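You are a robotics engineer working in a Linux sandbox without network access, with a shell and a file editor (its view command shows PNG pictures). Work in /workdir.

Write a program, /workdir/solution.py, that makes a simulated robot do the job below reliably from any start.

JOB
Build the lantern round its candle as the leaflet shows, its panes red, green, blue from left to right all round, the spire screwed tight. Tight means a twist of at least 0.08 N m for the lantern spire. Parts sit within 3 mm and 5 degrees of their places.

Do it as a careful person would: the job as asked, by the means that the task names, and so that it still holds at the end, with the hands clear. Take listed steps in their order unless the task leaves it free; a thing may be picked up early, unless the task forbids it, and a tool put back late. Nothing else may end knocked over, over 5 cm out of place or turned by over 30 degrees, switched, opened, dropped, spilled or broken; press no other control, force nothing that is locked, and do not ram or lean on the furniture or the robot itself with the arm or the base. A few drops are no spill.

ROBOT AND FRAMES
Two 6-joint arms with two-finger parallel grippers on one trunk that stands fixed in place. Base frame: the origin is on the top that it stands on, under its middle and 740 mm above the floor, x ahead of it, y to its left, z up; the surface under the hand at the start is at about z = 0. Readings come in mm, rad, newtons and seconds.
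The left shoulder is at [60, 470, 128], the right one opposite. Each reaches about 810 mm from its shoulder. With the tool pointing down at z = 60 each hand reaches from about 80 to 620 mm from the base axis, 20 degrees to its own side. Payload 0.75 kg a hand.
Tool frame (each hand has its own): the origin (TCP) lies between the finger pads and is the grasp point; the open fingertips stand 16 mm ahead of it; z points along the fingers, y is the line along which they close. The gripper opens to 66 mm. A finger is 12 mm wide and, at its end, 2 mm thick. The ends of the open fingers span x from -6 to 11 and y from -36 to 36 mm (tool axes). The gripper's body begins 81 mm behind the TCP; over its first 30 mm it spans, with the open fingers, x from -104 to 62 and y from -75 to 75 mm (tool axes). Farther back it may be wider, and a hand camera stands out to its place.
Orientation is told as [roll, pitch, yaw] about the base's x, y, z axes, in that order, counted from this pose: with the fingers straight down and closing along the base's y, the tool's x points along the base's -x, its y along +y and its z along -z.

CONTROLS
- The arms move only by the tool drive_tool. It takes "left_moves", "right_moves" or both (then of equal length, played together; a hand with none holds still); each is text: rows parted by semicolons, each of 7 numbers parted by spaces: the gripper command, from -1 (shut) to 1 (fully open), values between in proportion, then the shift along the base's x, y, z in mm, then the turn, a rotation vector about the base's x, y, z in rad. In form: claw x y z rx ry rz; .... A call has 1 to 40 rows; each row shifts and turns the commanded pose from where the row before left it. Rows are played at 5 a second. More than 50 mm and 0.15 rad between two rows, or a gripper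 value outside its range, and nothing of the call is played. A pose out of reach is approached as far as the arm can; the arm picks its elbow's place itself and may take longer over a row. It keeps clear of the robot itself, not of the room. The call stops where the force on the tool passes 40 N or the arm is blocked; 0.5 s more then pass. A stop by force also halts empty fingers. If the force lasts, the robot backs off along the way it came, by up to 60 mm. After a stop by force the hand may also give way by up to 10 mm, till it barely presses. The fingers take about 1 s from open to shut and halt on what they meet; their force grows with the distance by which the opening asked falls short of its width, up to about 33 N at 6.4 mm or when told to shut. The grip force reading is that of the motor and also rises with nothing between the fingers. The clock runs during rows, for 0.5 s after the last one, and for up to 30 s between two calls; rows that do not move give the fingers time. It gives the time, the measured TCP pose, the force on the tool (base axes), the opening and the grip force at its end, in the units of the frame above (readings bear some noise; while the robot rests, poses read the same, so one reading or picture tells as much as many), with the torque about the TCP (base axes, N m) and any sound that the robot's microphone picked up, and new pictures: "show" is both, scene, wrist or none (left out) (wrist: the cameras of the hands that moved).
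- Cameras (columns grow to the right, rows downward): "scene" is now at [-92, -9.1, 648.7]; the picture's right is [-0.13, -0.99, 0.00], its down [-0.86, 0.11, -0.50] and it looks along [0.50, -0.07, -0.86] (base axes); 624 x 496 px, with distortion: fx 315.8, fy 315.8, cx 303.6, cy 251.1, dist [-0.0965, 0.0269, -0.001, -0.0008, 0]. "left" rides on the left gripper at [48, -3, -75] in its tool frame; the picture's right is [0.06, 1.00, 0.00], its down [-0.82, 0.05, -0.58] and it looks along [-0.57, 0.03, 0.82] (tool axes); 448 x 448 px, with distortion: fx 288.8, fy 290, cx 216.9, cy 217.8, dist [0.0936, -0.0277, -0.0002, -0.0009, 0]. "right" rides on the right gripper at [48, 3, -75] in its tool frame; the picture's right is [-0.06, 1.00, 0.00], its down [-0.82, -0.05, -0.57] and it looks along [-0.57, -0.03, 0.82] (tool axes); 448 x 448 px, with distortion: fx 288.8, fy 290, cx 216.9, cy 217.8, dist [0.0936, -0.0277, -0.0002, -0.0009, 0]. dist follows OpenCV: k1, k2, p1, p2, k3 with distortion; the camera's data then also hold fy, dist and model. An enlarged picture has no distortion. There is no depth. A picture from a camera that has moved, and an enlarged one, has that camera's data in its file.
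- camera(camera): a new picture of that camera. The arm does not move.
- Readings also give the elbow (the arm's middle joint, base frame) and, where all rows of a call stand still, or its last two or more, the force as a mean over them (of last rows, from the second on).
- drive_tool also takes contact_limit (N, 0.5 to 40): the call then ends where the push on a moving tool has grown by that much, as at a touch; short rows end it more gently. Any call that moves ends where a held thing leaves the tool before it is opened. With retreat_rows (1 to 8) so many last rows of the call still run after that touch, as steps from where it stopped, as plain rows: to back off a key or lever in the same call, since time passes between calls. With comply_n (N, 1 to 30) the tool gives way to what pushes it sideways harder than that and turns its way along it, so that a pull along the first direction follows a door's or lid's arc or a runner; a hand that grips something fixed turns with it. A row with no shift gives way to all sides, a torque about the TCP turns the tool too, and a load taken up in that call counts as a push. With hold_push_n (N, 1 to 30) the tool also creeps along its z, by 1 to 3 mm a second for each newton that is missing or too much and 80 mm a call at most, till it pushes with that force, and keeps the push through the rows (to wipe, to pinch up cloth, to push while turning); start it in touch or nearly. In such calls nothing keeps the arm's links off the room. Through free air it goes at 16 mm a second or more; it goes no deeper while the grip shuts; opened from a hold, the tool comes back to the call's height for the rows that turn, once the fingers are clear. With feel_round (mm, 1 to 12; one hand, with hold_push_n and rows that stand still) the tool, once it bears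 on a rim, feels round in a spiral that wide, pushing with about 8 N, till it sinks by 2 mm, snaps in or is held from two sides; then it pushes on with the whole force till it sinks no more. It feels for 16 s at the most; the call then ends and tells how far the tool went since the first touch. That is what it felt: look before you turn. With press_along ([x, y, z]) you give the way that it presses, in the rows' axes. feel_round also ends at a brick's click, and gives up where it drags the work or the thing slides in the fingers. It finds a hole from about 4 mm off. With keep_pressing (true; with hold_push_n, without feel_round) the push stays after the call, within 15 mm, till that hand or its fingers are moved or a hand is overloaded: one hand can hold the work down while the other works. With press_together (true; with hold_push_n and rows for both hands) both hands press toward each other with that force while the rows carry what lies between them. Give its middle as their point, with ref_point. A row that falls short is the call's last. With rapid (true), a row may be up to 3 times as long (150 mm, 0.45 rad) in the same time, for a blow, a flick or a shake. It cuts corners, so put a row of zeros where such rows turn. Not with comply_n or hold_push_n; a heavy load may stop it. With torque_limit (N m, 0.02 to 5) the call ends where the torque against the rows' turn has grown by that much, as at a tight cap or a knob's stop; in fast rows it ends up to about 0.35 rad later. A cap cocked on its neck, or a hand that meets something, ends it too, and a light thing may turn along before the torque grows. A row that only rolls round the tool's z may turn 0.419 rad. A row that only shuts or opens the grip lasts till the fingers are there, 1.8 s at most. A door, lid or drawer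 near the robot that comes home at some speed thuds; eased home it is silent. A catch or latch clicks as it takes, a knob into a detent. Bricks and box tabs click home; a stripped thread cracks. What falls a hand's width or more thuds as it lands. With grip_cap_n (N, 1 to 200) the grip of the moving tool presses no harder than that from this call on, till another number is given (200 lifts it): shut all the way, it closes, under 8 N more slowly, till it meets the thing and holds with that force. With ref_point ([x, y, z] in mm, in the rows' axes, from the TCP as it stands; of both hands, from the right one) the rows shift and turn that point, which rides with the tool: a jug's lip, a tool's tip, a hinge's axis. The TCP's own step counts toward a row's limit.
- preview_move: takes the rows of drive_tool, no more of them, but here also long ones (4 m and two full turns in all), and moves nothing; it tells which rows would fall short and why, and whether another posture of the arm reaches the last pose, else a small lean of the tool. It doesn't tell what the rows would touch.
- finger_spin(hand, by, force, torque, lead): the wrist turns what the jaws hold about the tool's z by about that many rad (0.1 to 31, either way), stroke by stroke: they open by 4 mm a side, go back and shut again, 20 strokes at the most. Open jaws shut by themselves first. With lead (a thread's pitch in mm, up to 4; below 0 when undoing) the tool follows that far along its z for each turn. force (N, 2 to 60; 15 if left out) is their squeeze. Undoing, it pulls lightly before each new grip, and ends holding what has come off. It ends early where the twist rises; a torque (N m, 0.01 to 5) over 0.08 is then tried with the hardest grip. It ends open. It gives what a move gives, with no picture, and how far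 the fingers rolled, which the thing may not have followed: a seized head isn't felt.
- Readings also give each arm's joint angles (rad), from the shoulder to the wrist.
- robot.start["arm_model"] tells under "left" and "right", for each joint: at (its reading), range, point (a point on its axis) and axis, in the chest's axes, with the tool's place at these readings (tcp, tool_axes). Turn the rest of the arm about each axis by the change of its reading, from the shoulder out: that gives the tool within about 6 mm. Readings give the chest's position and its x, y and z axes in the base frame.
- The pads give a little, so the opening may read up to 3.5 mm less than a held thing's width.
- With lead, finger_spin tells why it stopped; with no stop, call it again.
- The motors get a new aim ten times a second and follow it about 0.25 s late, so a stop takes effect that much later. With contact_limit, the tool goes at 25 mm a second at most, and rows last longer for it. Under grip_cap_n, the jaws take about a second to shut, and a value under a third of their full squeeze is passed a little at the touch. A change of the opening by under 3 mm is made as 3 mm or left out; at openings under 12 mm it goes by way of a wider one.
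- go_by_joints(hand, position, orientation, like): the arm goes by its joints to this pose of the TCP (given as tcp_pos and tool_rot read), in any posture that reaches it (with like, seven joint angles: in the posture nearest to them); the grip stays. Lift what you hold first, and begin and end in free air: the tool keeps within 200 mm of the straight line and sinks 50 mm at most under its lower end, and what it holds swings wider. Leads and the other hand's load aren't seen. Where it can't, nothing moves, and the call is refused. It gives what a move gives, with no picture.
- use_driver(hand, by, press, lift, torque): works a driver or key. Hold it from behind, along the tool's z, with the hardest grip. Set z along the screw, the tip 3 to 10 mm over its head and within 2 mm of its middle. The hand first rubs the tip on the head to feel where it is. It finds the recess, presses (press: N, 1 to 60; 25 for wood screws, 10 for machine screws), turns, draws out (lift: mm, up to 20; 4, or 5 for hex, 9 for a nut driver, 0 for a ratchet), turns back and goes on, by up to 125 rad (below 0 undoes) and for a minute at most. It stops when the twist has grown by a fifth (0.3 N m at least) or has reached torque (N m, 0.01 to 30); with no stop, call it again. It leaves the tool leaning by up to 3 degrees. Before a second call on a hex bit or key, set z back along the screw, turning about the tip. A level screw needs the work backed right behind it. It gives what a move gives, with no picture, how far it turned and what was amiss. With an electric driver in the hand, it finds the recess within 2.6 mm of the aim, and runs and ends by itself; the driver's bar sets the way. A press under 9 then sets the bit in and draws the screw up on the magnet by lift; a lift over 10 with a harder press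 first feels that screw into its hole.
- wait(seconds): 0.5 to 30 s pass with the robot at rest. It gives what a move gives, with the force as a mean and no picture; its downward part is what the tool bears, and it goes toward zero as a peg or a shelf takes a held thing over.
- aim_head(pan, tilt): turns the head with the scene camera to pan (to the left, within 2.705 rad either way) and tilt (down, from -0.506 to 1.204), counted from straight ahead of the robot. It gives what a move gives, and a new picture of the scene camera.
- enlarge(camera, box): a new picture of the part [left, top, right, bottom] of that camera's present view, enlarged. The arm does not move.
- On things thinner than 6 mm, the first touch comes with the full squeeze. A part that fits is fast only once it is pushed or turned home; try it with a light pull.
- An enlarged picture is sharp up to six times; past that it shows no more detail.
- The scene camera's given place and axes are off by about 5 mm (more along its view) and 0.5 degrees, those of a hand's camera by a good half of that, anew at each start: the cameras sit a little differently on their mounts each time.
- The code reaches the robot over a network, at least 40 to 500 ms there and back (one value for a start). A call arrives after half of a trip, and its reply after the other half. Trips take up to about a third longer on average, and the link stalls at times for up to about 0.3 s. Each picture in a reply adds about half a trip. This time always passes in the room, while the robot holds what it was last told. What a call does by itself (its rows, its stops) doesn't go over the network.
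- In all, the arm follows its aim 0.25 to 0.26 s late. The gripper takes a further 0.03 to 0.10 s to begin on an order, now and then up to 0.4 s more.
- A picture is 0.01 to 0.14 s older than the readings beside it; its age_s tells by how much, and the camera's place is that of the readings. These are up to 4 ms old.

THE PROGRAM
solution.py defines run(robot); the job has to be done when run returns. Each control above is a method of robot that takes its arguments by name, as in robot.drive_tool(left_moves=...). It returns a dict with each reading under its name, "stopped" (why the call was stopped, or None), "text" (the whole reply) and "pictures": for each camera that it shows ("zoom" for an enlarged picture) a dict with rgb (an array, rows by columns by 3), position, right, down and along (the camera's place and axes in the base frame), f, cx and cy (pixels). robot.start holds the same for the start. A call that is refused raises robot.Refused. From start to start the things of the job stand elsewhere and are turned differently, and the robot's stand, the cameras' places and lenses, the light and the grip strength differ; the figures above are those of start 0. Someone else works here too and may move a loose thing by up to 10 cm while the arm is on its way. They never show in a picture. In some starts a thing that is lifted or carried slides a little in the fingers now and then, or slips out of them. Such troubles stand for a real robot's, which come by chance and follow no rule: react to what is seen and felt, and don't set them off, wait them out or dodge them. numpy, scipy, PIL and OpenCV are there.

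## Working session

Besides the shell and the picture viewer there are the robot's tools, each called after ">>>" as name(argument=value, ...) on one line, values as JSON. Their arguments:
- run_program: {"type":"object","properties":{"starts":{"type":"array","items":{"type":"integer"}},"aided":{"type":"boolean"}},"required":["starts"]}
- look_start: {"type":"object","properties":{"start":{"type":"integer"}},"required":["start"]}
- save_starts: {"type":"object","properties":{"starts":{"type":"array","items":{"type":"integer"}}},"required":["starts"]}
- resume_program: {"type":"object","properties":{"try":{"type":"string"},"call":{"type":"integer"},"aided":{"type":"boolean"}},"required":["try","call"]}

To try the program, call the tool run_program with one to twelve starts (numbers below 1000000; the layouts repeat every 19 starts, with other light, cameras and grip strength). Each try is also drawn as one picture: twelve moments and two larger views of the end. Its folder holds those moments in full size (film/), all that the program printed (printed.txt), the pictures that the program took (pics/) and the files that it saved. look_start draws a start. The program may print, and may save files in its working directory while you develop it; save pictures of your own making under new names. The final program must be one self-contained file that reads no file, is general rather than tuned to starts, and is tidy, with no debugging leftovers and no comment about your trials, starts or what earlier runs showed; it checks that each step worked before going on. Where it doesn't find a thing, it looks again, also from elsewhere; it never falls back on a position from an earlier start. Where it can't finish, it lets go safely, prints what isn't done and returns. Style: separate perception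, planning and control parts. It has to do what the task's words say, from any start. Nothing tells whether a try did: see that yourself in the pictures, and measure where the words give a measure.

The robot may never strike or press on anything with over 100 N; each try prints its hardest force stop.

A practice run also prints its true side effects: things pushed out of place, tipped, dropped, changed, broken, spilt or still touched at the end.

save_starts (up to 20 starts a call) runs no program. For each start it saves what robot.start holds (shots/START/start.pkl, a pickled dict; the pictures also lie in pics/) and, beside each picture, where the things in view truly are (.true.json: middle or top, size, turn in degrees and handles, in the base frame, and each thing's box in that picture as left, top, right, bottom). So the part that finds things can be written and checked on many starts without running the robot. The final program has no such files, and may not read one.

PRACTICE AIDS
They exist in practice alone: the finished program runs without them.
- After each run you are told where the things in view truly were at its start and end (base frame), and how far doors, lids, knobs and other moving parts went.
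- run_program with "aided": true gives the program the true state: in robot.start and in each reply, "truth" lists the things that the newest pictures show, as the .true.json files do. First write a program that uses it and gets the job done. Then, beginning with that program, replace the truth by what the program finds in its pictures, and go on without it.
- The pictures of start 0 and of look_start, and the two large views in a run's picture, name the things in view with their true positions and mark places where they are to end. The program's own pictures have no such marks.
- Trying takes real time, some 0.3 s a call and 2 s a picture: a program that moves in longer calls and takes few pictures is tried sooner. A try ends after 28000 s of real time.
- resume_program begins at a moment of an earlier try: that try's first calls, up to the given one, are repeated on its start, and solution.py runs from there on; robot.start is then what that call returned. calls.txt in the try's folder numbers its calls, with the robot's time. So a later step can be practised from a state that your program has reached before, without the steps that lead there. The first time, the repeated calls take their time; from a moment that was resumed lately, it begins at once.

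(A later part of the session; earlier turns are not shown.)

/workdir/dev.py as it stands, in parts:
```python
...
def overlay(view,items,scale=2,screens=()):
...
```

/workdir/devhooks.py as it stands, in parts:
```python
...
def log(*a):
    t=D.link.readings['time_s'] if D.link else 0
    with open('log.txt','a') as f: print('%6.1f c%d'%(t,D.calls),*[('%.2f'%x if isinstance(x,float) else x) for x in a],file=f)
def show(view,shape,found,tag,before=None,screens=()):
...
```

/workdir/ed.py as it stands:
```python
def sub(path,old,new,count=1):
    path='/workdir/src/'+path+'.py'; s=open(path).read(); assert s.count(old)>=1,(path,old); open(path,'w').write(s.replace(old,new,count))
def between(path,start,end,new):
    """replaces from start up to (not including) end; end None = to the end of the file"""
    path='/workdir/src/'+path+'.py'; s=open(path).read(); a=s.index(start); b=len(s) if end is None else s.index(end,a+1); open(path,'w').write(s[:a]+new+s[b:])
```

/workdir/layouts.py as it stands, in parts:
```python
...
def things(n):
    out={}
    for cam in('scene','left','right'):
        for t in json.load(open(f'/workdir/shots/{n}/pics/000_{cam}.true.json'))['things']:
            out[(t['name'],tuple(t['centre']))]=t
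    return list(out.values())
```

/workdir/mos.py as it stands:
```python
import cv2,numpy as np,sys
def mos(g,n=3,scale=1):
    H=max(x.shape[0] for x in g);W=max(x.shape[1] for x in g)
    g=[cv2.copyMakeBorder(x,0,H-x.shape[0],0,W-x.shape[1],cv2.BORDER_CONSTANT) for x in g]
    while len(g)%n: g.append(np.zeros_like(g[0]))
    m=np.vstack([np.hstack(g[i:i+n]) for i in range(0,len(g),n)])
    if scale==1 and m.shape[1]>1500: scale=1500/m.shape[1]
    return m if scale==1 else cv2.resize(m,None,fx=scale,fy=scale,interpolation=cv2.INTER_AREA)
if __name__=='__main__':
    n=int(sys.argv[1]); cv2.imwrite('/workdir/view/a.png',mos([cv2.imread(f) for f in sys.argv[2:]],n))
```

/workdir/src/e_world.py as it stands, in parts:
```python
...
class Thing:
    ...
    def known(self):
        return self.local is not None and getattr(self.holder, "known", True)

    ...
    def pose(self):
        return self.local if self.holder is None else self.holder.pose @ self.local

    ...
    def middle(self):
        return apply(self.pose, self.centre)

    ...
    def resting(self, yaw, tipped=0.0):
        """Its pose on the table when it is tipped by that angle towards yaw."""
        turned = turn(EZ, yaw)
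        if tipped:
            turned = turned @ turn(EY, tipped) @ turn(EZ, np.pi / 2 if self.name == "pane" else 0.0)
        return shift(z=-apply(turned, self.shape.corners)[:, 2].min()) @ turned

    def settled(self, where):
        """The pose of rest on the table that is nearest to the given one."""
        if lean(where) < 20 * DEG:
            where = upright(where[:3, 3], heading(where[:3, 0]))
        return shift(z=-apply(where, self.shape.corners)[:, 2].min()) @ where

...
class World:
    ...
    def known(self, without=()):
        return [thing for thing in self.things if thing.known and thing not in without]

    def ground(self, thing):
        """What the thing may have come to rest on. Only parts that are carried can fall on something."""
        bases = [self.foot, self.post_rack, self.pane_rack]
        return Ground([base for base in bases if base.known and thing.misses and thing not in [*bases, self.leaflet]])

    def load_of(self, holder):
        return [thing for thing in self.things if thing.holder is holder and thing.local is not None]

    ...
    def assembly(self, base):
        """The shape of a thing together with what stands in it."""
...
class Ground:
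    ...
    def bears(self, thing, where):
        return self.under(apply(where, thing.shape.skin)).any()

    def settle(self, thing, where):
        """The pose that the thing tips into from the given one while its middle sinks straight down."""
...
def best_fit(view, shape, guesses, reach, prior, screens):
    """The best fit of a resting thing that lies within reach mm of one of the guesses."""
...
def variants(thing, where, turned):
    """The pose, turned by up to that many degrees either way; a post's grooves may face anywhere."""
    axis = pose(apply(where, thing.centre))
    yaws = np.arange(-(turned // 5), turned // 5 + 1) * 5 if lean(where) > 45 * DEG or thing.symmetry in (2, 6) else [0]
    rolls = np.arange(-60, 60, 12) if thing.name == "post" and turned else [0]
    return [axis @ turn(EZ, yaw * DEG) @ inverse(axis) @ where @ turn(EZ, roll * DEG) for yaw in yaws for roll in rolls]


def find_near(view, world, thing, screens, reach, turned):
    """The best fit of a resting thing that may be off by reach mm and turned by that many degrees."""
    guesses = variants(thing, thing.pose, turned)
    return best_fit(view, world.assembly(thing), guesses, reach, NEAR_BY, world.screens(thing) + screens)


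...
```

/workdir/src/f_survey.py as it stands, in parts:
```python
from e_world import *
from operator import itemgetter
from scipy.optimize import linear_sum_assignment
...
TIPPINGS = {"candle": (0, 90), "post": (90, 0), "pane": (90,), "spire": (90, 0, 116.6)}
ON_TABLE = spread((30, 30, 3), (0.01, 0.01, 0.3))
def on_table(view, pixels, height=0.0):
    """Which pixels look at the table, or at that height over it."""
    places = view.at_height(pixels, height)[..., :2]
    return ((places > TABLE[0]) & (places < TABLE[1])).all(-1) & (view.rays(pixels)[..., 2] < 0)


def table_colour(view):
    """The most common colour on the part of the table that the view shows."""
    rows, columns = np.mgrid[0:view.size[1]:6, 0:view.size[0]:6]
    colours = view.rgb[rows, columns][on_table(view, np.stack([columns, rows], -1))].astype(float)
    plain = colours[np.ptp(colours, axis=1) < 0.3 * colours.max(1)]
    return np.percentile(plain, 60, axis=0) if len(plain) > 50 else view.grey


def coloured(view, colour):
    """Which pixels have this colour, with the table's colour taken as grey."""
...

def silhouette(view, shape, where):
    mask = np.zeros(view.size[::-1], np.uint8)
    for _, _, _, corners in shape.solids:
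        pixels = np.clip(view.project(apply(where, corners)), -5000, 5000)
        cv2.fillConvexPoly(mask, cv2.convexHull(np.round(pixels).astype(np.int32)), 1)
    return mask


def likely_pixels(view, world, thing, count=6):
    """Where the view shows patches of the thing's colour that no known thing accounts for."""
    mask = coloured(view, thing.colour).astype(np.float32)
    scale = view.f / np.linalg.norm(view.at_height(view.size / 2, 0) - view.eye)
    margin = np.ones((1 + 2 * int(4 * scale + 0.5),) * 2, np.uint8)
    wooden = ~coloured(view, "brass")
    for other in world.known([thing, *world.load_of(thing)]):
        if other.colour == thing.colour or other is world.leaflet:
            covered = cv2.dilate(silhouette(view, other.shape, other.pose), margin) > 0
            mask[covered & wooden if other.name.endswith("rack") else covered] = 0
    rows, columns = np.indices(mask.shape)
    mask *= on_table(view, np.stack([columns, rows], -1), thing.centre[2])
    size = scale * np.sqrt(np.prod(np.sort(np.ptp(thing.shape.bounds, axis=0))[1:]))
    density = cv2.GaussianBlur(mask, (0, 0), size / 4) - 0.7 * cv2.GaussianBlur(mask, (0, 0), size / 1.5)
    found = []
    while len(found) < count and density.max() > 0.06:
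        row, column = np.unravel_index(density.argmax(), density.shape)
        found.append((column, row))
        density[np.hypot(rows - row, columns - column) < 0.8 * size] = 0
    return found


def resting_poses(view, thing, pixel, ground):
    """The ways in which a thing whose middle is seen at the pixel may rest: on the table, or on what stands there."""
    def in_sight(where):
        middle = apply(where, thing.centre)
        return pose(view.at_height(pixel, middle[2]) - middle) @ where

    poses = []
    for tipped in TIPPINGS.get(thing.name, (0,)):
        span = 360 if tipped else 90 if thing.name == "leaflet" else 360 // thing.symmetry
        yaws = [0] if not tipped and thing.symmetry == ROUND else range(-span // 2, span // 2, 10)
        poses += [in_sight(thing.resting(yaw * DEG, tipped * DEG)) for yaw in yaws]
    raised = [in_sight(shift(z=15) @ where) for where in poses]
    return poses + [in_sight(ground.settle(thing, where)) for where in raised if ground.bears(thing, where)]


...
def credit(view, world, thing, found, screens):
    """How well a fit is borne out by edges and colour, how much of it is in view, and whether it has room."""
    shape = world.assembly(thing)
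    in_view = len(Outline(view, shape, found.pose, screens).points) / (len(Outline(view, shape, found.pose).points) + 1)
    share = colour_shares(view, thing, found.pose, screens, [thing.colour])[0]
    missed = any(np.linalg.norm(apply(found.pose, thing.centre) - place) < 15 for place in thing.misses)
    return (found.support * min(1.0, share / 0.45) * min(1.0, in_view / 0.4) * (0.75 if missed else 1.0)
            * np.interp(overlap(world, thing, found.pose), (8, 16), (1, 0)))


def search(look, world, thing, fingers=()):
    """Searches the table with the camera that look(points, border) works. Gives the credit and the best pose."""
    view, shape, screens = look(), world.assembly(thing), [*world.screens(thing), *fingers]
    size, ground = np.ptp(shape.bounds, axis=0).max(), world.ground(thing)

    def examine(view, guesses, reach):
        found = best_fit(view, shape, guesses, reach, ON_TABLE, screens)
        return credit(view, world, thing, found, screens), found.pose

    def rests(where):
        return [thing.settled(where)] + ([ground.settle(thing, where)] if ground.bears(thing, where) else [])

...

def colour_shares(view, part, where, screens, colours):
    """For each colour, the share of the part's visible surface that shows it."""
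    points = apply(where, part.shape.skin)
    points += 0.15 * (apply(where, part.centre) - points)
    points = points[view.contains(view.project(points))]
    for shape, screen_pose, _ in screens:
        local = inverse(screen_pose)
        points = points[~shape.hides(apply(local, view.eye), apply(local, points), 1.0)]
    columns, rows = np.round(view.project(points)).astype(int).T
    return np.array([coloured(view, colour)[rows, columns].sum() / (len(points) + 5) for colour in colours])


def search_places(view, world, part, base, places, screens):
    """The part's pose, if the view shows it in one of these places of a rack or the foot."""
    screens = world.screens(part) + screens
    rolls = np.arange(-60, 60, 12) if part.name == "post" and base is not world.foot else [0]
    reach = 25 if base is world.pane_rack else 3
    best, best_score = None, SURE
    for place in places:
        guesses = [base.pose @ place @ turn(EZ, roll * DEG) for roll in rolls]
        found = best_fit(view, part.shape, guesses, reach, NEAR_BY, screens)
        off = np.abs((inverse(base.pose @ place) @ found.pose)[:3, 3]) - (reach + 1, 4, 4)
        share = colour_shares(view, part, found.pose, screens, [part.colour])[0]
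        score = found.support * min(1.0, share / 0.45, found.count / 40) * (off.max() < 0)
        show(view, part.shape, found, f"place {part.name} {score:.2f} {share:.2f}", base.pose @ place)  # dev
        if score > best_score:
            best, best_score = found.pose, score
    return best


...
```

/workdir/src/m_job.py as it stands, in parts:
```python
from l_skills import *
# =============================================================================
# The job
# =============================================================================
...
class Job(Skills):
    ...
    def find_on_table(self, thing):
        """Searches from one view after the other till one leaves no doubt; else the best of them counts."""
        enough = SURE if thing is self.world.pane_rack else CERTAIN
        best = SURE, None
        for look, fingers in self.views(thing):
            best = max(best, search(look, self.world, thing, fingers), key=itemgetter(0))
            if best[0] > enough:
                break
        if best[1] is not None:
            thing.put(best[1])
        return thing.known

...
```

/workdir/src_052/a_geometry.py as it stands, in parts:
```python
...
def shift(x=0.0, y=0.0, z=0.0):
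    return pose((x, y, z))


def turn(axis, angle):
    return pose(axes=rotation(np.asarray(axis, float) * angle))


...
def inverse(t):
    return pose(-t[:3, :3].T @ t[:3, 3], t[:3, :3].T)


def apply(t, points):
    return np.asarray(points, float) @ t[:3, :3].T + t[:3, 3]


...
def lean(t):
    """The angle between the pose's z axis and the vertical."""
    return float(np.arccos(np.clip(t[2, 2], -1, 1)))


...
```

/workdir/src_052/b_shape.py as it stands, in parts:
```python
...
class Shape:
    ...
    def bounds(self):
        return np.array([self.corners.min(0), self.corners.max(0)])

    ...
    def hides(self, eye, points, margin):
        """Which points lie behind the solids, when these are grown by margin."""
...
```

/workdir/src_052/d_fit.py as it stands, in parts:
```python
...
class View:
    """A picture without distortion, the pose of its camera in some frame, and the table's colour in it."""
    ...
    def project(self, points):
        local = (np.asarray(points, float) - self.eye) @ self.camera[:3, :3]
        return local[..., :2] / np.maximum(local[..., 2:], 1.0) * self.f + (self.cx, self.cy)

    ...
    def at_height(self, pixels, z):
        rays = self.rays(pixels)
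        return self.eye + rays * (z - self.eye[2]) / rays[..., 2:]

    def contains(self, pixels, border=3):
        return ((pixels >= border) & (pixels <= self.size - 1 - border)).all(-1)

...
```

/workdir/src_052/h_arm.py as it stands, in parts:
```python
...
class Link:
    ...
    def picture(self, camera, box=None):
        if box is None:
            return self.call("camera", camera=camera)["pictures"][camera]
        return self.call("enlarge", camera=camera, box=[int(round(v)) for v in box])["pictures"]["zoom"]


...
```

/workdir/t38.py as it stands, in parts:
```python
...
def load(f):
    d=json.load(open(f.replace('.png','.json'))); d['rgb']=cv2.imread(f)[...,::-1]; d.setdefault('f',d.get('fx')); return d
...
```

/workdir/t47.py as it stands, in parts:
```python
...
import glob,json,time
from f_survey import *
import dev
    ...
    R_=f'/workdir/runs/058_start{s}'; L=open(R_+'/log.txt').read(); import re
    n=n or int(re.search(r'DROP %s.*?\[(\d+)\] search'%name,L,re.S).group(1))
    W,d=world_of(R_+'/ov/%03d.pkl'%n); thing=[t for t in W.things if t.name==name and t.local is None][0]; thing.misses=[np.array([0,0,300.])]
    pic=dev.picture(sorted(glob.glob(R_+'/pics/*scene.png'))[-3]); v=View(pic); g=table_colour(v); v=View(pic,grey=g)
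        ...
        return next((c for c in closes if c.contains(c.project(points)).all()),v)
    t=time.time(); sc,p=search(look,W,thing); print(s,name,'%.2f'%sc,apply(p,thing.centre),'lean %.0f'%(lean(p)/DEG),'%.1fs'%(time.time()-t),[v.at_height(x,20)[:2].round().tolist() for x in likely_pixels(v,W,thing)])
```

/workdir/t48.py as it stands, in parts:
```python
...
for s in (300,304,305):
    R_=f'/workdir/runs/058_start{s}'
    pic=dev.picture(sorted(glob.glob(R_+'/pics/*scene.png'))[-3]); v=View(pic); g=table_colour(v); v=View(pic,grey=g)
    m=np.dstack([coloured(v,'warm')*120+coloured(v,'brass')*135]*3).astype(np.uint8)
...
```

View /workdir/view/a.png

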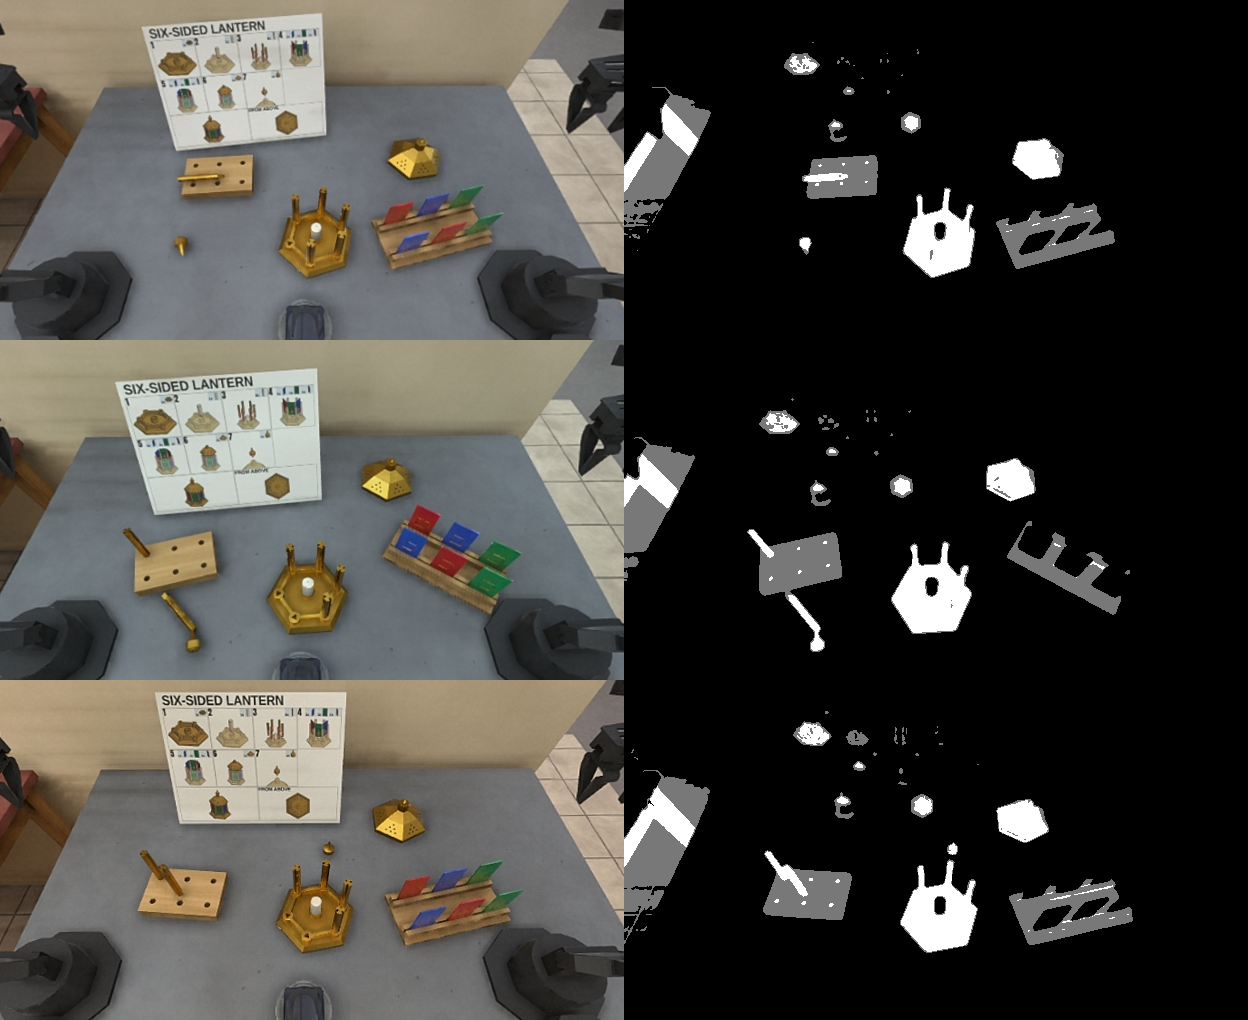

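```bash
cd /workdir; cp -r src src_058b; cat > e1.py <<'E'
from ed import *
between('f_survey','def likely_pixels','def resting_poses','''def covered(view, thing, margin):
    """Which pixels show the thing, or lie within margin mm of it."""
    mask = np.zeros(view.size[::-1], np.uint8)
    for _, _, _, corners in thing.shape.solids:
        pixels = np.clip(view.project(apply(thing.pose, corners)), -5000, 5000)
        cv2.fillConvexPoly(mask, cv2.convexHull(np.round(pixels).astype(np.int32)), 1)
    side = 1 + 2 * min(40, int(margin * view.f / np.linalg.norm(thing.middle - view.eye) + 0.5))
    return cv2.dilate(mask, np.ones((side, side), np.uint8)) > 0


def own_colour(view, world, thing):
    """Which pixels have the thing's colour. Wood is paler than brass, but only that tells them apart."""
    mask = coloured(view, thing.colour)
    for rack in (world.post_rack, world.pane_rack):
        if rack.known and rack is not thing and rack.colour == thing.colour:
            mask &= ~covered(view, rack, 4) | coloured(view, "brass")
    return mask


def likely_pixels(view, world, thing, count=6):
    """Where the view shows patches of the thing's colour that no known thing accounts for."""
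    mask = own_colour(view, world, thing).astype(np.float32)
    for other in world.known([thing, *world.load_of(thing), world.post_rack, world.pane_rack]):
        if other.colour == thing.colour or other is world.leaflet:
            mask[covered(view, other, 4)] = 0
    rows, columns = np.indices(mask.shape)
    usual = thing.resting(0.0, TIPPINGS.get(thing.name, (0,))[0] * DEG)
    mask *= on_table(view, np.stack([columns, rows], -1), apply(usual, thing.centre)[2])
    scale = view.f / np.linalg.norm(view.at_height(view.size / 2, 0) - view.eye)
    size = scale * np.sqrt(np.prod(np.sort(np.ptp(thing.shape.bounds, axis=0))[1:]))
    density = cv2.GaussianBlur(mask, (0, 0), size / 4) - 0.7 * cv2.GaussianBlur(mask, (0, 0), size / 1.5)
    found = []
    while len(found) < count and density.max() > 0.06:
        row, column = np.unravel_index(density.argmax(), density.shape)
        found.append((column, row))
        density[np.hypot(rows - row, columns - column) < 0.8 * size] = 0
    return found


''')
between('f_survey','def silhouette','def covered','')
sub('f_survey','''    share = colour_shares(view, thing, found.pose, screens, [thing.colour])[0]
    missed''','''    share = shares_of(view, thing, found.pose, screens, [own_colour(view, world, thing)])[0]
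    missed''')
between('f_survey','def colour_shares','def search_places','''def shares_of(view, part, where, screens, masks):
    """For each mask, the share of the part's visible surface that lies in it."""
    points = apply(where, part.shape.skin)
    points += 0.15 * (apply(where, part.centre) - points)
    points = points[view.contains(view.project(points))]
    for shape, screen_pose, _ in screens:
        local = inverse(screen_pose)
        points = points[~shape.hides(apply(local, view.eye), apply(local, points), 1.0)]
    columns, rows = np.round(view.project(points)).astype(int).T
    return np.array([mask[rows, columns].sum() / (len(points) + 5) for mask in masks])


def colour_shares(view, part, where, screens, colours):
    return shares_of(view, part, where, screens, [coloured(view, colour) for colour in colours])


''')
E
cat ed.py; python e1.py; python t47.py
```

```text
def sub(path,old,new,count=1):
    path='/workdir/src/'+path+'.py'; s=open(path).read(); assert s.count(old)>=1,(path,old); open(path,'w').write(s.replace(old,new,count))
def between(path,start,end,new):
    """replaces from start up to (not including) end; end None = to the end of the file"""
    path='/workdir/src/'+path+'.py'; s=open(path).read(); a=s.index(start); b=len(s) if end is None else s.index(end,a+1); open(path,'w').write(s[:a]+new+s[b:])
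   0.75 [350.75 309.52  32.45] 90 search post [0.11 0.77 0.78 0.52 0.11 0.11]
300 post 0.75 [355.87 253.75  32.54] lean 90 5.6s [[356.0, 279.0], [359.0, 244.0], [368.0, 213.0], [356.0, 314.0], [245.0, -318.0], [227.0, -247.0]]
   0.92 [314.62 -95.18  15.35] 12 search roof [0.74]
302 roof 0.92 [320.02 -88.53  56.78] lean 16 1.1s [[311.0, -95.0]]
   0.56 [112.92 236.77   3.78] 1 search post [0.68 0.58 0.38 0.38 0.17 0.23]
   0.55 [ 94.68 218.29  -0.98] 1 search post [0.68 0.58 0.38 0.38 0.17 0.23]
   0.64 [256.95 353.11   2.75] 1 search post [0.68 0.58 0.38 0.38 0.17 0.23]
   0.64 [256.95 353.11   2.75] 1 search post [0.68 0.58 0.38 0.38 0.17 0.23]
304 post 0.64 [256.95 353.11  56.  ] lean 0 9.2s [[109.0, 236.0], [146.0, 274.0], [266.0, 374.0], [300.0, 404.0], [230.0, -372.0], [177.0, 353.0]]
   0.73 [250.2  271.5   26.71] 0 search post [0.32 0.27 0.31 0.32 0.27 0.  ]
   0.74 [250.25 271.53  26.59] 0 search post [0.32 0.27 0.31 0.32 0.27 0.  ]
   0.41 [ 231.28 -242.91   37.5 ] 89 search post [0.32 0.27 0.31 0.32 0.27 0.  ]
   0.56 [ 234.82 -258.24   37.9 ] 90 search post [0.32 0.27 0.31 0.32 0.27 0.  ]
305 post 0.74 [250.52 271.55  82.03] lean 0 14.1s [[277.0, 292.0], [315.0, 319.0], [248.0, -300.0], [244.0, 274.0], [266.0, -369.0], [274.0, -403.0]]
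   0.49 [216.55  37.39  19.42] 117 search spire [0.82 0.72 0.72 0.82 0.   0.  ]
   0.59 [312.19  21.92  13.43] 90 search spire [0.82 0.72 0.72 0.82 0.   0.  ]
   0.45 [221.69  49.38  25.26] 126 search spire [0.82 0.72 0.72 0.82 0.   0.  ]
   0.46 [220.72  50.    26.12] 127 search spire [0.82 0.72 0.72 0.82 0.   0.  ]
301 spire 0.59 [292.73  29.81  14.14] lean 90 11.0s [[172.0, 66.0], [235.0, 65.0], [269.0, 52.0], [297.0, 41.0], [266.0, -221.0], [250.0, -189.0]]
```

```bash
cd /workdir; cat devhooks.py; cat ov.py; ls runs/058_start304; grep -n "DROP\|TROUBLE\|found\|search" runs/058_start304/log.txt | head -40
```

```text
"""development only: logging, overlays, checkpoints"""
import sys,pickle,os,time
sys.path[:0]=['/workdir','/workdir/src']
import numpy as np, cv2
np.set_printoptions(precision=2,suppress=True,linewidth=200)
DD=np.array([1,1,1,57.3,57.3,57.3])
class D: link=None; n=0; calls=0; t0=time.time()
def log(*a):
    t=D.link.readings['time_s'] if D.link else 0
    with open('log.txt','a') as f: print('%6.1f c%d'%(t,D.calls),*[('%.2f'%x if isinstance(x,float) else x) for x in a],file=f)
def show(view,shape,found,tag,before=None,screens=()):
    import dev
    from a_geometry import difference
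    D.n+=1
    log(f'[{D.n}]',tag,'sup %.2f n %d'%(found.support,found.count),'' if before is None else difference(found.pose,before)*DD)
    os.makedirs('ov',exist_ok=True)
    im=dev.overlay(view,[(shape,found.pose)],1.25,screens); cv2.putText(im,f'{D.n} {tag} {found.support:.2f}',(4,16),0,0.5,(255,255,255),2)
    cv2.imwrite(f'ov/{D.n:03d}.jpg',im)
    pickle.dump(dict(rgb=cv2.imencode('.png',view.rgb)[1],f=view.f,cx=view.cx,cy=view.cy,camera=view.camera,found=found.pose,before=before,tag=tag,
        tools=[(a.pose,a.width) for a in D.job.arms],things=[(t.name,t.pose if t.known else None,t.local,('arm',D.job.arms.index(t.holder)) if t.holder in D.job.arms else None if t.holder is None else D.job.world.things.index(t.holder)) for t in D.job.world.things]),open(f'ov/{D.n:03d}.pkl','wb'))
class Counting:
    def __init__(s,robot): s._r=robot; s.start=robot.start; s.Refused=robot.Refused
    def __getattr__(s,name):
        if name.startswith('__'): raise AttributeError(name)
        f=getattr(s._r,name)
        def g(**kw):
            r=f(**kw); D.calls+=1
            if r.get("stopped") and "asked for" not in r["stopped"]: log('STOPPED',name,r['stopped'])
            if r.get('sound'): log('SOUND',name,r['sound'])
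            return r
        return g
def attach(job):
    D.link,D.job=job.link,job; job.link.robot=Counting(job.link.robot)
def checkpoint(job,name):
    import c_parts
    robot=job.link.robot; job.link.robot=None
    class P(pickle.Pickler):
        def persistent_id(s,o):
            for k,v in vars(c_parts).items():
                if v is o and isinstance(o,c_parts.Shape): return k
    os.makedirs('ck',exist_ok=True)
    P(open(f'ck/{name}.pkl','wb')).dump((job,D.calls)); job.link.robot=robot; log('CHECKPOINT',name,'call',D.calls)
def restore(robot,path):
    import e_world; e_world.Thing.slide=24.0; e_world.Thing.misses=[]
    import c_parts
    class U(pickle.Unpickler):
        def persistent_load(s,k): return getattr(c_parts,k)
    job,D.calls=U(open(path,'rb')).load(); job.link.robot=robot; attach(job); return job
def truth_survey(job):
    from a_geometry import upright,turn,shift,EZ,EY,DEG,inverse,apply,pose
    import c_parts as C
    T=job.link.readings['truth']; W=job.world; g=lambda s:[t for t in T if s in t['name']]
    up=lambda t,d=0: upright([*t['centre'][:2],t['foot_top_z'][0]],(t['yaw']+d)*DEG)
    W.foot.put(up(g('foot')[0],90)); W.roof.put(up(g('roof')[0],90)); W.candle.put(up(g('candle')[0]))
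    for rack,parts,name in((W.post_rack,W.posts,'post'),(W.pane_rack,W.panes,'pane')):
        ts=g(name); c=np.mean([t['centre'] for t in ts],0); rack.put(upright((c[0],c[1],0),ts[0]['yaw']*DEG))
        for p,t in zip(parts,ts):
            p.put(up(t),rack)
            if name=='pane': p.colour=t['name'].split()[0]
    s=g('spire')[0]; W.spire.put(upright(s['centre'],(s['yaw']+180)*DEG)@turn(EY,np.pi/2)@shift(z=-21))
    W.leaflet.put(upright((412.5,155,0),5.3*DEG))

def lag_log(arm,path,aims,sense,free):
    with open('lag.pkl','ab') as f: pickle.dump(dict(side=arm.side,path=path,aims=np.array(aims),sense=sense,free=free,q=arm.q,load=[t.name for t in D.job.world.load_of(arm)],jz=arm.chain.jacobian(arm.q)[2],call=D.calls,F=arm.reading('force')),f)

def play_log(arm,aim,reply):
    with open('play.pkl','ab') as f: pickle.dump(dict(side=arm.side,aim=aim,q=arm.q,call=D.calls,t=reply['time_s'],pos=arm.pose[:3,3],stopped=reply['stopped'],width=arm.width,T=arm.reading('wrist_torque'),by=[sys._getframe(k).f_code.co_name for k in (2,3)]),f)

def log_error(e):
    import traceback
    if type(e).__name__ not in ('Trouble','Lost'): log('BUG',traceback.format_exc()[-600:].replace('\n',' / '))
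    else: log('  from',' < '.join(f.name for f in traceback.extract_tb(e.__traceback__)[:0:-1]))
"""ov.py run start n n n ... : mosaic of overlays"""
import sys,glob,cv2
from mos import mos
d=glob.glob(f'/workdir/runs/{int(sys.argv[1]):03d}_start{sys.argv[2]}')[0]
g=[cv2.imread(f'{d}/ov/{int(n):03d}.jpg') for n in sys.argv[3:]]
cv2.imwrite('/workdir/view/a.png',mos(g,min(len(g),4 if len(g)>6 or len(g)==4 else 3)))
calls.txt
ck
film
film.png
lag.pkl
log.txt
ov
pics
play.pkl
printed.txt
solution.py
3:   9.8 c6 [1] search leaflet [0.66 0.35 0.26 0.54] sup 0.61 n 0 
4:   9.8 c7 [2] search leaflet [0.66 0.35 0.26 0.54] sup 0.46 n 0 
5:   9.8 c8 [3] search leaflet [0.66 0.35 0.26 0.54] sup 0.27 n 0 
6:   9.8 c9 [4] search leaflet [0.66 0.35 0.26 0.54] sup 0.28 n 0 
7:   9.8 c9 found leaflet [417.75 163.57 141.  ] 0.00 
8:  15.0 c11 [5] search pane rack [0.36 0.   0.24 0.77 0.37 0.41] sup 0.72 n 0 
9:  15.0 c12 [6] search pane rack [0.36 0.   0.24 0.77 0.37 0.41] sup 0.26 n 0 
10:  15.0 c13 [7] search pane rack [0.36 0.   0.24 0.77 0.37 0.41] sup 0.36 n 0 
11:  15.0 c14 [8] search pane rack [0.36 0.   0.24 0.77 0.37 0.41] sup 0.22 n 0 
12:  15.0 c14 found pane rack [ 241.47 -313.17   14.  ] 0.00 
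15:  27.9 c17 [9] search foot [0.87 0.41 0.45 0.4  0.06] sup 0.92 n 0 
16:  27.9 c17 found foot [199.21  73.25  16.5 ] 0.00 
17:  32.5 c19 [10] search post rack [0.86 0.31 0.61 0.54 0.04 0.51] sup 0.97 n 0 
18:  32.5 c19 found post rack [240.19 283.96  13.  ] 0.00 
19:  41.2 c21 [11] search roof [0.87 0.   0.28 0.03 0.34] sup 0.90 n 0 
20:  41.2 c21 found roof [ 491.39 -219.91   40.  ] 0.00 
21:  45.9 c23 [12] search spire [0.7  0.58 0.31 0.32 0.   0.29] sup 0.92 n 0 
22:  45.9 c23 found spire [ 70.86 214.07  13.99] 90.15 
23:  53.1 c25 [13] search candle [1.   0.47 0.41 0.51 0.46 0.5 ] sup 0.92 n 0 
24:  53.1 c25 found candle [ 128.6  -132.11   30.  ] 0.00 
134: 350.0 c172 DROP post [217.16 264.06 149.43]
135: 353.1 c174 TROUBLE dropped for test
149: 375.4 c188 [55] search post [0.61 0.63 0.51 0.   0.41 0.32] sup 0.45 n 0 
150: 375.4 c189 [56] search post [0.61 0.63 0.51 0.   0.41 0.32] sup 0.51 n 0 
151: 375.4 c190 [57] search post [0.61 0.63 0.51 0.   0.41 0.32] sup 0.19 n 0 
152: 375.4 c191 [58] search post [0.61 0.63 0.51 0.   0.41 0.32] sup 0.11 n 0 
153: 383.0 c193 [59] search post [0.64 0.8  0.27 0.52 0.42 0.43] sup 0.51 n 0 
154: 383.0 c194 [60] search post [0.64 0.8  0.27 0.52 0.42 0.43] sup 0.49 n 0 
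155: 383.0 c195 [61] search post [0.64 0.8  0.27 0.52 0.42 0.43] sup 0.29 n 0 
156: 383.0 c196 [62] search post [0.64 0.8  0.27 0.52 0.42 0.43] sup 0.00 n 0 
157: 390.9 c198 [63] search post [0.83 0.62 0.61 0.23 0.78 0.15] sup 0.47 n 0 
158: 390.9 c199 [64] search post [0.83 0.62 0.61 0.23 0.78 0.15] sup 0.17 n 0 
159: 390.9 c200 [65] search post [0.83 0.62 0.61 0.23 0.78 0.15] sup 0.43 n 0 
160: 390.9 c201 [66] search post [0.83 0.62 0.61 0.23 0.78 0.15] sup 0.44 n 0 
161: 403.9 c206 [67] search post [0.45 0.5  0.51 0.51 0.38 0.5 ] sup 0.41 n 0 
162: 403.9 c207 [68] search post [0.45 0.5  0.51 0.51 0.38 0.5 ] sup 0.39 n 0 
163: 403.9 c208 [69] search post [0.45 0.5  0.51 0.51 0.38 0.5 ] sup 0.41 n 0 
164: 403.9 c209 [70] search post [0.45 0.5  0.51 0.51 0.38 0.5 ] sup 0.41 n 0 
165: 420.7 c216 [71] search post [0.55 0.47] sup 0.00 n 0 
166: 420.7 c217 [72] search post [0.55 0.47] sup 0.33 n 0 
```

```bash
cd /workdir; cat > t49.py <<'E'
"""offline: search() overlays"""
from sim import *
import glob,json,time,re,dev
from f_survey import *
from mos import mos
ims=[]
def shw(v,s,f,t):
    im=dev.overlay(v,[(s,f.pose)],1.0,()); 
    c=v.project(apply(f.pose,s.bounds.mean(0)))
    if v.f<400: x,y=np.clip(c-60,0,v.size-120).astype(int); im=cv2.resize(im[y:y+120,x:x+120],None,fx=3,fy=3)
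    cv2.putText(im,'%.2f'%f.support,(4,20),0,0.7,(255,255,255),2); ims.append(im)
f_survey.show=shw
def world_of(path):
    d=pickle.load(open(path,'rb')); W=World()
    for t,(name,P,local,h) in zip(W.things,d['things']):
        t.local=local; t.holder=W.things[h] if isinstance(h,int) else None
    return W,d
for s,n,name in ((304,55,'post'),(305,None,'post')):
    R_=f'/workdir/runs/058_start{s}'; L=open(R_+'/log.txt').read()
    n=n or int(re.search(r'DROP %s.*?\[(\d+)\] search'%name,L,re.S).group(1))
    W,d=world_of(R_+'/ov/%03d.pkl'%n); thing=[t for t in W.things if t.name==name and t.local is None][0]; thing.misses=[np.array([0,0,300.])]
    print([(t.name,t.middle.round().tolist()) for t in W.things if t.known and t.name in('post','spire','post rack')])
    pic=dev.picture(sorted(glob.glob(R_+'/pics/*scene.png'))[-3]); v=View(pic); g=table_colour(v); v=View(pic,grey=g)
    closes=[]
    for k in range(n,n+12):
        e=pickle.load(open(R_+'/ov/%03d.pkl'%k,'rb')); closes.append(View(dict(rgb=cv2.imdecode(e['rgb'],1),f=e['f'],cx=e['cx'],cy=e['cy']),e['camera'],g))
    def look(points=None,border=0):
        if points is None: return v
        return next((c for c in closes[:4] if c.contains(c.project(points)).all()),v)
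    t=time.time(); sc,p=search(look,W,thing); print(s,name,'%.2f'%sc,apply(p,thing.centre),'lean %.0f'%(lean(p)/DEG))
cv2.imwrite('view/a.png',mos(ims,4))
E
python t49.py; grep -n "DROP\|TROUBLE\|found post" runs/058_start304/log.txt
```

```text
[('post rack', [247.0, 275.0, 11.0]), ('spire', [71.0, 214.0, 14.0]), ('post', [172.0, -74.0, 73.0]), ('post', [118.0, -47.0, 73.0]), ('post', [222.0, -41.0, 73.0]), ('post', [219.0, 19.0, 73.0]), ('post', [262.0, 340.0, 64.0])]
304 post 0.64 [256.95 353.11  56.  ] lean 0
[('post rack', [251.0, 266.0, 13.0]), ('spire', [381.0, -59.0, 20.0]), ('post', [217.0, -84.0, 73.0]), ('post', [160.0, -65.0, 73.0]), ('post', [261.0, -44.0, 73.0]), ('post', [249.0, 15.0, 72.0]), ('post', [286.0, 324.0, 66.0])]
305 post 0.74 [250.52 271.55  82.03] lean 0
18:  32.5 c19 found post rack [240.19 283.96  13.  ] 0.00 
134: 350.0 c172 DROP post [217.16 264.06 149.43]
135: 353.1 c174 TROUBLE dropped for test
179: 483.1 c257 found post [457.13 665.12   8.29] 90.38 
184: 504.2 c264 TROUBLE the post is not where it was
213: 621.1 c336 TROUBLE the post is not where it was
242: 742.2 c408 found post [408.06 651.44   8.22] 89.57 
245: 761.4 c413 TROUBLE the post is not where it was
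273: 880.3 c484 found post [333.6  560.03   8.02] 89.86 
276: 897.9 c489 TROUBLE the post is not where it was
290: 925.6 c508 found post [211.69 366.02   8.04] 89.83 
293: 946.5 c513 TROUBLE neither hand can get at the post
297: 967.3 c520 TROUBLE neither hand can get at the post
301: 980.0 c525 TROUBLE the post is not where it was
345:1107.2 c608 TROUBLE the post is not where it was
390:1256.4 c694 TROUBLE the post is not where it was
```

View /workdir/view/a.png

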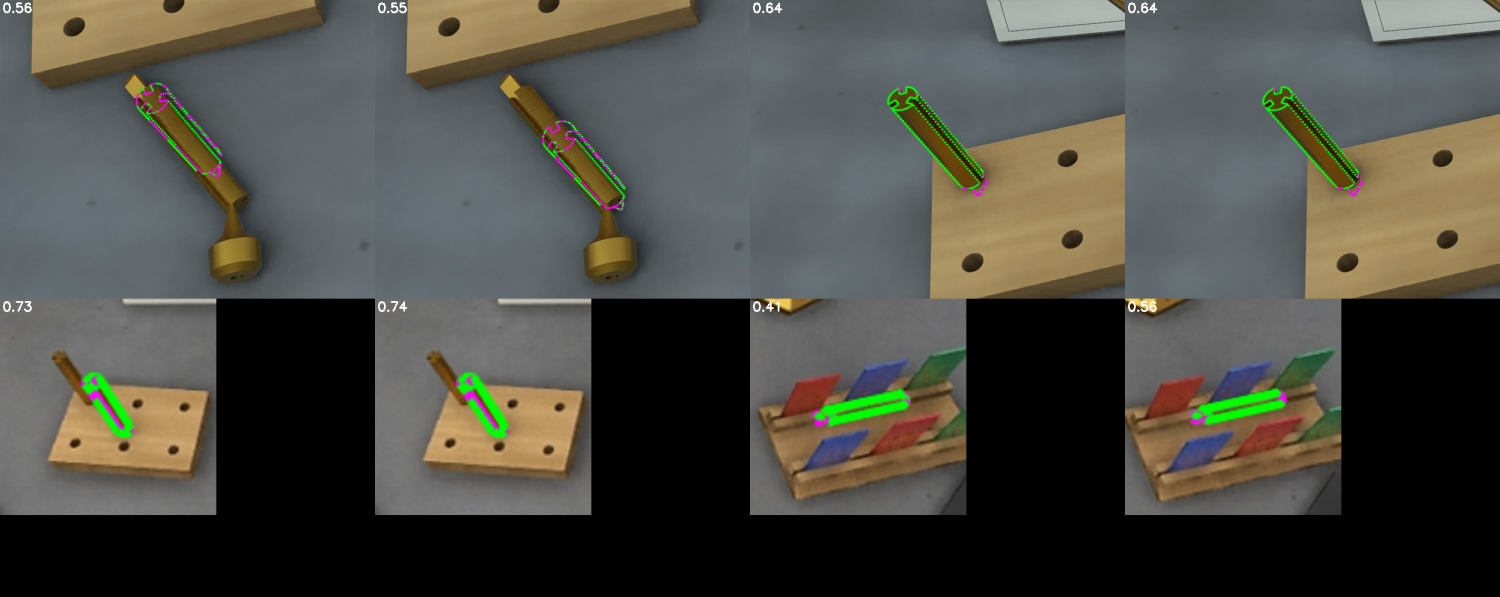

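```bash
cd /workdir; cat > e2.py <<'E'
from ed import *
between('f_survey','def resting_poses','def overlap','''def resting_poses(view, thing, pixel, ground, tipped):
    """How a thing that is tipped by that angle, its middle seen at the pixel, may rest on the ground."""
    def in_sight(where):
        middle = apply(where, thing.centre)
        return pose(view.at_height(pixel, middle[2]) - middle) @ where

    span = 360 if tipped else 90 if thing.name == "leaflet" else 360 // thing.symmetry
    step = 4 if tipped and thing.name == "post" else 10
    yaws = [0] if not tipped and thing.symmetry == ROUND else range(-span // 2, span // 2, step)
    poses = [in_sight(thing.resting(yaw * DEG, tipped * DEG)) for yaw in yaws]
    raised = [in_sight(shift(z=15) @ where) for where in poses]
    return poses + [in_sight(ground.settle(thing, where)) for where in raised if ground.bears(thing, where)]


''')
between('f_survey','''    def examine(view, guesses, reach):''','''        show(close, shape''','''    def examine(view, groups, reach):
        fits = [best_fit(view, shape, guesses, reach, ON_TABLE, screens) for guesses in groups]
        return max([(credit(view, world, thing, found, screens), found.pose) for found in fits], key=itemgetter(0))

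    def all_ways(view, pixel):
        return [resting_poses(view, thing, pixel, ground, tipped) for tipped in TIPPINGS.get(thing.name, (0,))]

    def rests(where):
        return [thing.settled(where)] + ([ground.settle(thing, where)] if ground.bears(thing, where) else [])

    rough = [examine(view, all_ways(view, pixel), 0.3 * size) for pixel in likely_pixels(view, world, thing)]
    best = 0.0, None
    for _, where in sorted(rough, key=itemgetter(0), reverse=True)[:4]:
        close = look(apply(where, shape.corners), 20)
        if size > 130:
            groups = [[where @ turn(EZ, angle * DEG) for angle in np.arange(-7.5, 8, 1.5)]]
        else:
            groups = all_ways(close, close.project(apply(where, thing.centre)))
        score, where = examine(close, groups, 18)
        if score < CERTAIN and thing.misses:
            again = examine(close, [variants(thing, rest, 10) for rest in rests(where)], 8)
            score, where = max((score, where), again, key=itemgetter(0))
''')
E
python e2.py; python t47.py
```

```text
   0.77 [348.83 191.57  37.22] 89 search post [0.77 0.75 0.77 0.57 0.1  0.12]
300 post 0.77 [343.03 247.27  32.43] lean 90 12.8s [[356.0, 279.0], [359.0, 244.0], [368.0, 213.0], [356.0, 314.0], [245.0, -318.0], [227.0, -247.0]]
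   0.92 [314.62 -95.18  15.35] 12 search roof [0.74]
302 roof 0.92 [320.02 -88.53  56.78] lean 16 1.2s [[311.0, -95.0]]
   0.85 [156.14 347.84   6.81] 90 search post [0.64 0.6  0.38 0.39 0.17 0.86]
304 post 0.85 [210.06 362.95   8.22] lean 90 13.0s [[109.0, 236.0], [146.0, 274.0], [266.0, 374.0], [300.0, 404.0], [230.0, -372.0], [177.0, 353.0]]
   0.74 [250.13 271.29  26.78] 0 search post [0.77 0.44 0.3  0.77 0.27 0.01]
   0.74 [250.06 271.23  26.85] 0 search post [0.77 0.44 0.3  0.77 0.27 0.01]
   0.82 [294.73 320.78  38.83] 106 search post [0.77 0.44 0.3  0.77 0.27 0.01]
305 post 0.82 [335.18 356.23  23.15] lean 106 20.2s [[277.0, 292.0], [315.0, 319.0], [248.0, -300.0], [244.0, 274.0], [266.0, -369.0], [274.0, -403.0]]
   0.43 [222.87  56.98  19.72] 111 search spire [0.82 0.85 0.83 0.82 0.28 0.  ]
   0.43 [251.33  41.86  28.63] 95 search spire [0.82 0.85 0.83 0.82 0.28 0.  ]
   0.51 [211.47  36.35  31.58] 102 search spire [0.82 0.85 0.83 0.82 0.28 0.  ]
   0.59 [312.19  21.92  13.43] 90 search spire [0.82 0.85 0.83 0.82 0.28 0.  ]
301 spire 0.59 [292.73  29.81  14.14] lean 90 19.6s [[172.0, 66.0], [235.0, 65.0], [269.0, 52.0], [297.0, 41.0], [266.0, -221.0], [250.0, -189.0]]
```

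```bash
cd /workdir; cat > e3.py <<'E'
from ed import *
sub('f_survey','from operator import itemgetter','from contextlib import contextmanager\nfrom operator import itemgetter')
between('f_survey','def search(look','    size, ground =','''@contextmanager
def as_seen(view, world, fingers):
    """Each camera errs in its own way, so for a while the known things stand where this view shows them."""
    kept = [(thing, thing.local) for thing in world.load_of(None)]
    try:
        for thing, _ in kept:
            if thing is not world.leaflet and view.contains(view.project(thing.middle)):
                found = find_near(view, world, thing, fingers, 15, 0)
                if found.support > SURE:
                    thing.local = found.pose
        yield
    finally:
        for thing, local in kept:
            thing.local = local


def search(view, look, world, thing, fingers):
    """Searches a view, and close-ups of it that look(points, border) gives. Gives the credit and the best pose."""
    shape, screens = world.assembly(thing), [*world.screens(thing), *fingers]
''')
sub('m_job','''            best = max(best, search(look, self.world, thing, fingers), key=itemgetter(0))
''','''            view = look()
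            with as_seen(view, self.world, fingers) if thing.misses else nullcontext():
                best = max(best, search(view, look, self.world, thing, fingers), key=itemgetter(0))
''')
sub('m_job','from l_skills import *\n','from l_skills import *\nfrom contextlib import nullcontext\n')
E
python e3.py; cat build.py; sed -i 's/t=time.time(); sc,p=search(look,W,thing); /t=time.time()\n    with as_seen(v,W,[]): sc,p=search(v,look,W,thing,[])\n    /' t47.py t49.py; python t47.py
```

```text
"""concatenates src/*.py into solution.py (build.py [out])"""
import glob,re,sys
imports,parts=set(),[]
for path in sorted(glob.glob('/workdir/src/[a-z]_*.py')):
    lines=[]
    for line in open(path).read().split('\n'):
        if line.rstrip().endswith('# dev') or re.match(r'from [a-z]_\w+ import \*',line): continue
        if re.match(r'(from [\w.]+ )?import ',line): imports.add(line); continue
        lines.append(line)
    parts.append('\n'.join(lines).strip('\n'))
std=sorted((l for l in imports if re.search(r'\b(re|functools|itertools|math|operator)\b',l)),key=lambda l:(l[0]!='i',l))
ext=sorted(imports-set(std),key=lambda l:(l[0]!='i',l))
text=open('/workdir/src/header.txt').read()+'\n'.join(std)+'\n\n'+'\n'.join(ext)+'\n\n'+'\n\n\n'.join(parts)+'\n\n\ndef run(robot):\n    Job(robot).run()\n'
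compile(text,'solution.py','exec'); open(sys.argv[1] if len(sys.argv)>1 else '/workdir/solution.py','w').write(text); print(text.count('\n'),'lines')
   0.78 [358.38 198.34  30.76] 90 search post [0.13 0.74 0.11 0.78 0.   0.11]
300 post 0.78 [356.22 254.3   32.74] lean 90 14.5s [[356.0, 279.0], [359.0, 244.0], [368.0, 213.0], [356.0, 314.0], [245.0, -318.0], [227.0, -247.0]]
   0.92 [314.64 -95.19  15.33] 12 search roof [0.74]
302 roof 0.92 [320.03 -88.53  59.55] lean 18 2.8s [[311.0, -95.0]]
   0.82 [169.81 299.64   3.43] 90 search post [0.7  0.61 0.26 0.05 0.67 0.28]
304 post 0.82 [130.71 259.55   7.97] lean 90 13.2s [[109.0, 236.0], [146.0, 274.0], [266.0, 374.0], [300.0, 404.0], [230.0, -372.0], [177.0, 353.0]]
   0.78 [224.96 253.48  40.19] 89 search post [0.78 0.   0.28 0.78 0.26 0.03]
305 post 0.78 [269.91 286.88  37.38] lean 90 12.5s [[277.0, 292.0], [315.0, 319.0], [248.0, -300.0], [244.0, 274.0], [266.0, -369.0], [274.0, -403.0]]
   0.26 [ 335.34 -314.66   14.79] 90 search spire [0.24 0.06 0.26 0.44 0.16 0.2 ]
   0.20 [ 315.41 -322.05   -0.58] 0 search spire [0.24 0.06 0.26 0.44 0.16 0.2 ]
   0.37 [ 281.86 -215.19   21.4 ] 117 search spire [0.24 0.06 0.26 0.44 0.16 0.2 ]
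   0.12 [ 289.8  -232.72   13.79] 90 search spire [0.24 0.06 0.26 0.44 0.16 0.2 ]
301 spire 0.37 [ 264.29 -221.78   10.76] lean 117 21.8s [[172.0, 66.0], [235.0, 65.0], [269.0, 52.0], [297.0, 41.0], [266.0, -221.0], [250.0, -189.0]]
```

```bash
cd /workdir; cat > e4.py <<'E'
from ed import *
sub('m_job','from contextlib import nullcontext\n','')
sub('m_job','with as_seen(view, self.world, fingers) if thing.misses else nullcontext():','with as_seen(view, self.world, fingers):')
E
python e4.py; sed -i 's/(re|functools|itertools|math|operator)/(re|contextlib|functools|itertools|math|operator)/' build.py
cat stub.py; cat solution.py; cat drops.py; cat t46.py; ls shots | wc -l
```

```text
import sys; sys.path[:0]=['/workdir','/workdir/src']
from m_job import *
def run(robot):
    job=Job(robot); attach(job); job.run()
import sys; sys.path[:0]=['/workdir','/workdir/src']
from m_job import *
import drops
def run(robot):
    rng=np.random.default_rng(int(abs(np.sum(robot.start['left_joint angles']))*1e3+robot.start['pictures']['scene']['rgb'].sum())%100000)
    plan={('post',int(rng.integers(2,7))):float(rng.uniform(.12,.6)),('roof',1):float(rng.uniform(.15,.45)),('spire',2):float(rng.uniform(.15,.6))}
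    drops.install(plan); job=Job(robot); attach(job); log(plan); job.run()
"""dev: opens the fingers at chosen moments, as a slip-out would. plan = {(part name, nth lift): fraction of the way; 0 = end of lift, <0 = that far up in the lift}"""
import sys; sys.path[:0]=['/workdir','/workdir/src']
from m_job import *
import collections
def install(plan):
    n=collections.Counter(); pending={}
    lift,align=Skills.lift,Skills.align
    def drop(arm,part):
        w=arm.width; log('DROP',part.name,part.middle); arm.open_to(w+7); arm.open_to(0)
        raise Trouble('dropped for test')
    def new_lift(s,arm,part):
        n[part.name]+=1; f=plan.get((part.name,n[part.name]))
        if f is not None and f<0: arm.move(shift(z=-f)@arm.pose,fastest=12,slowest=4); drop(arm,part)
        lift(s,arm,part)
        if f==0: drop(arm,part)
        if f: pending[part.name]=f
    def new_align(s,arm,part,base,seats):
        f=pending.pop(part.name,None)
        if f:
            depth=depth_in(part,base); k=plan_seat(s.planner(arm),part,[base.pose@x for x in seats],depth)
            goal=arm.joints_for(s.tool_for(part,base,seats[k],depth+HOVER))-(0,.06,0,0,0,0)
            c=[arm.q]+s.planner(arm).route(goal); path=np.vstack([np.linspace(a,b,2+int(arm.travel(a,b)/20))[1:] for a,b in zip(c,c[1:])])
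            i=min(len(path)-1,int(f*len(path))); arm.swing([*path[:i:4][1:],path[i]]); drop(arm,part)
        return align(s,arm,part,base,seats)
    Skills.lift,Skills.align=new_lift,new_align
from sim import *
from f_survey import *
dry(); f_survey.show=lambda *a:None
out=[]
for n in [*range(19),97,*range(200,259)]:
    s=pickle.load(open(f'/workdir/shots/{n}/start.pkl','rb')); v=View(s['pictures']['scene']); v=View(s['pictures']['scene'],grey=table_colour(v))
    W=World(); sc,p=search(lambda *a:v,W,W.leaflet); out.append((round(sc,2),n))
print(sorted(out)[:10],np.median([o[0] for o in out]))
print(np.array([best_fit(v,LEAFLET,[P@turn(EZ,a*DEG) for a in np.arange(-7.5,8,1.5)],18,ON_TABLE,[]).support for v,P in pickle.load(open('/tmp/leafviews.pkl','rb'))]))
79
```

```bash
cd /workdir; cp solution.py stub_drops.py; cp stub.py solution.py
```

```text
(no output)
```

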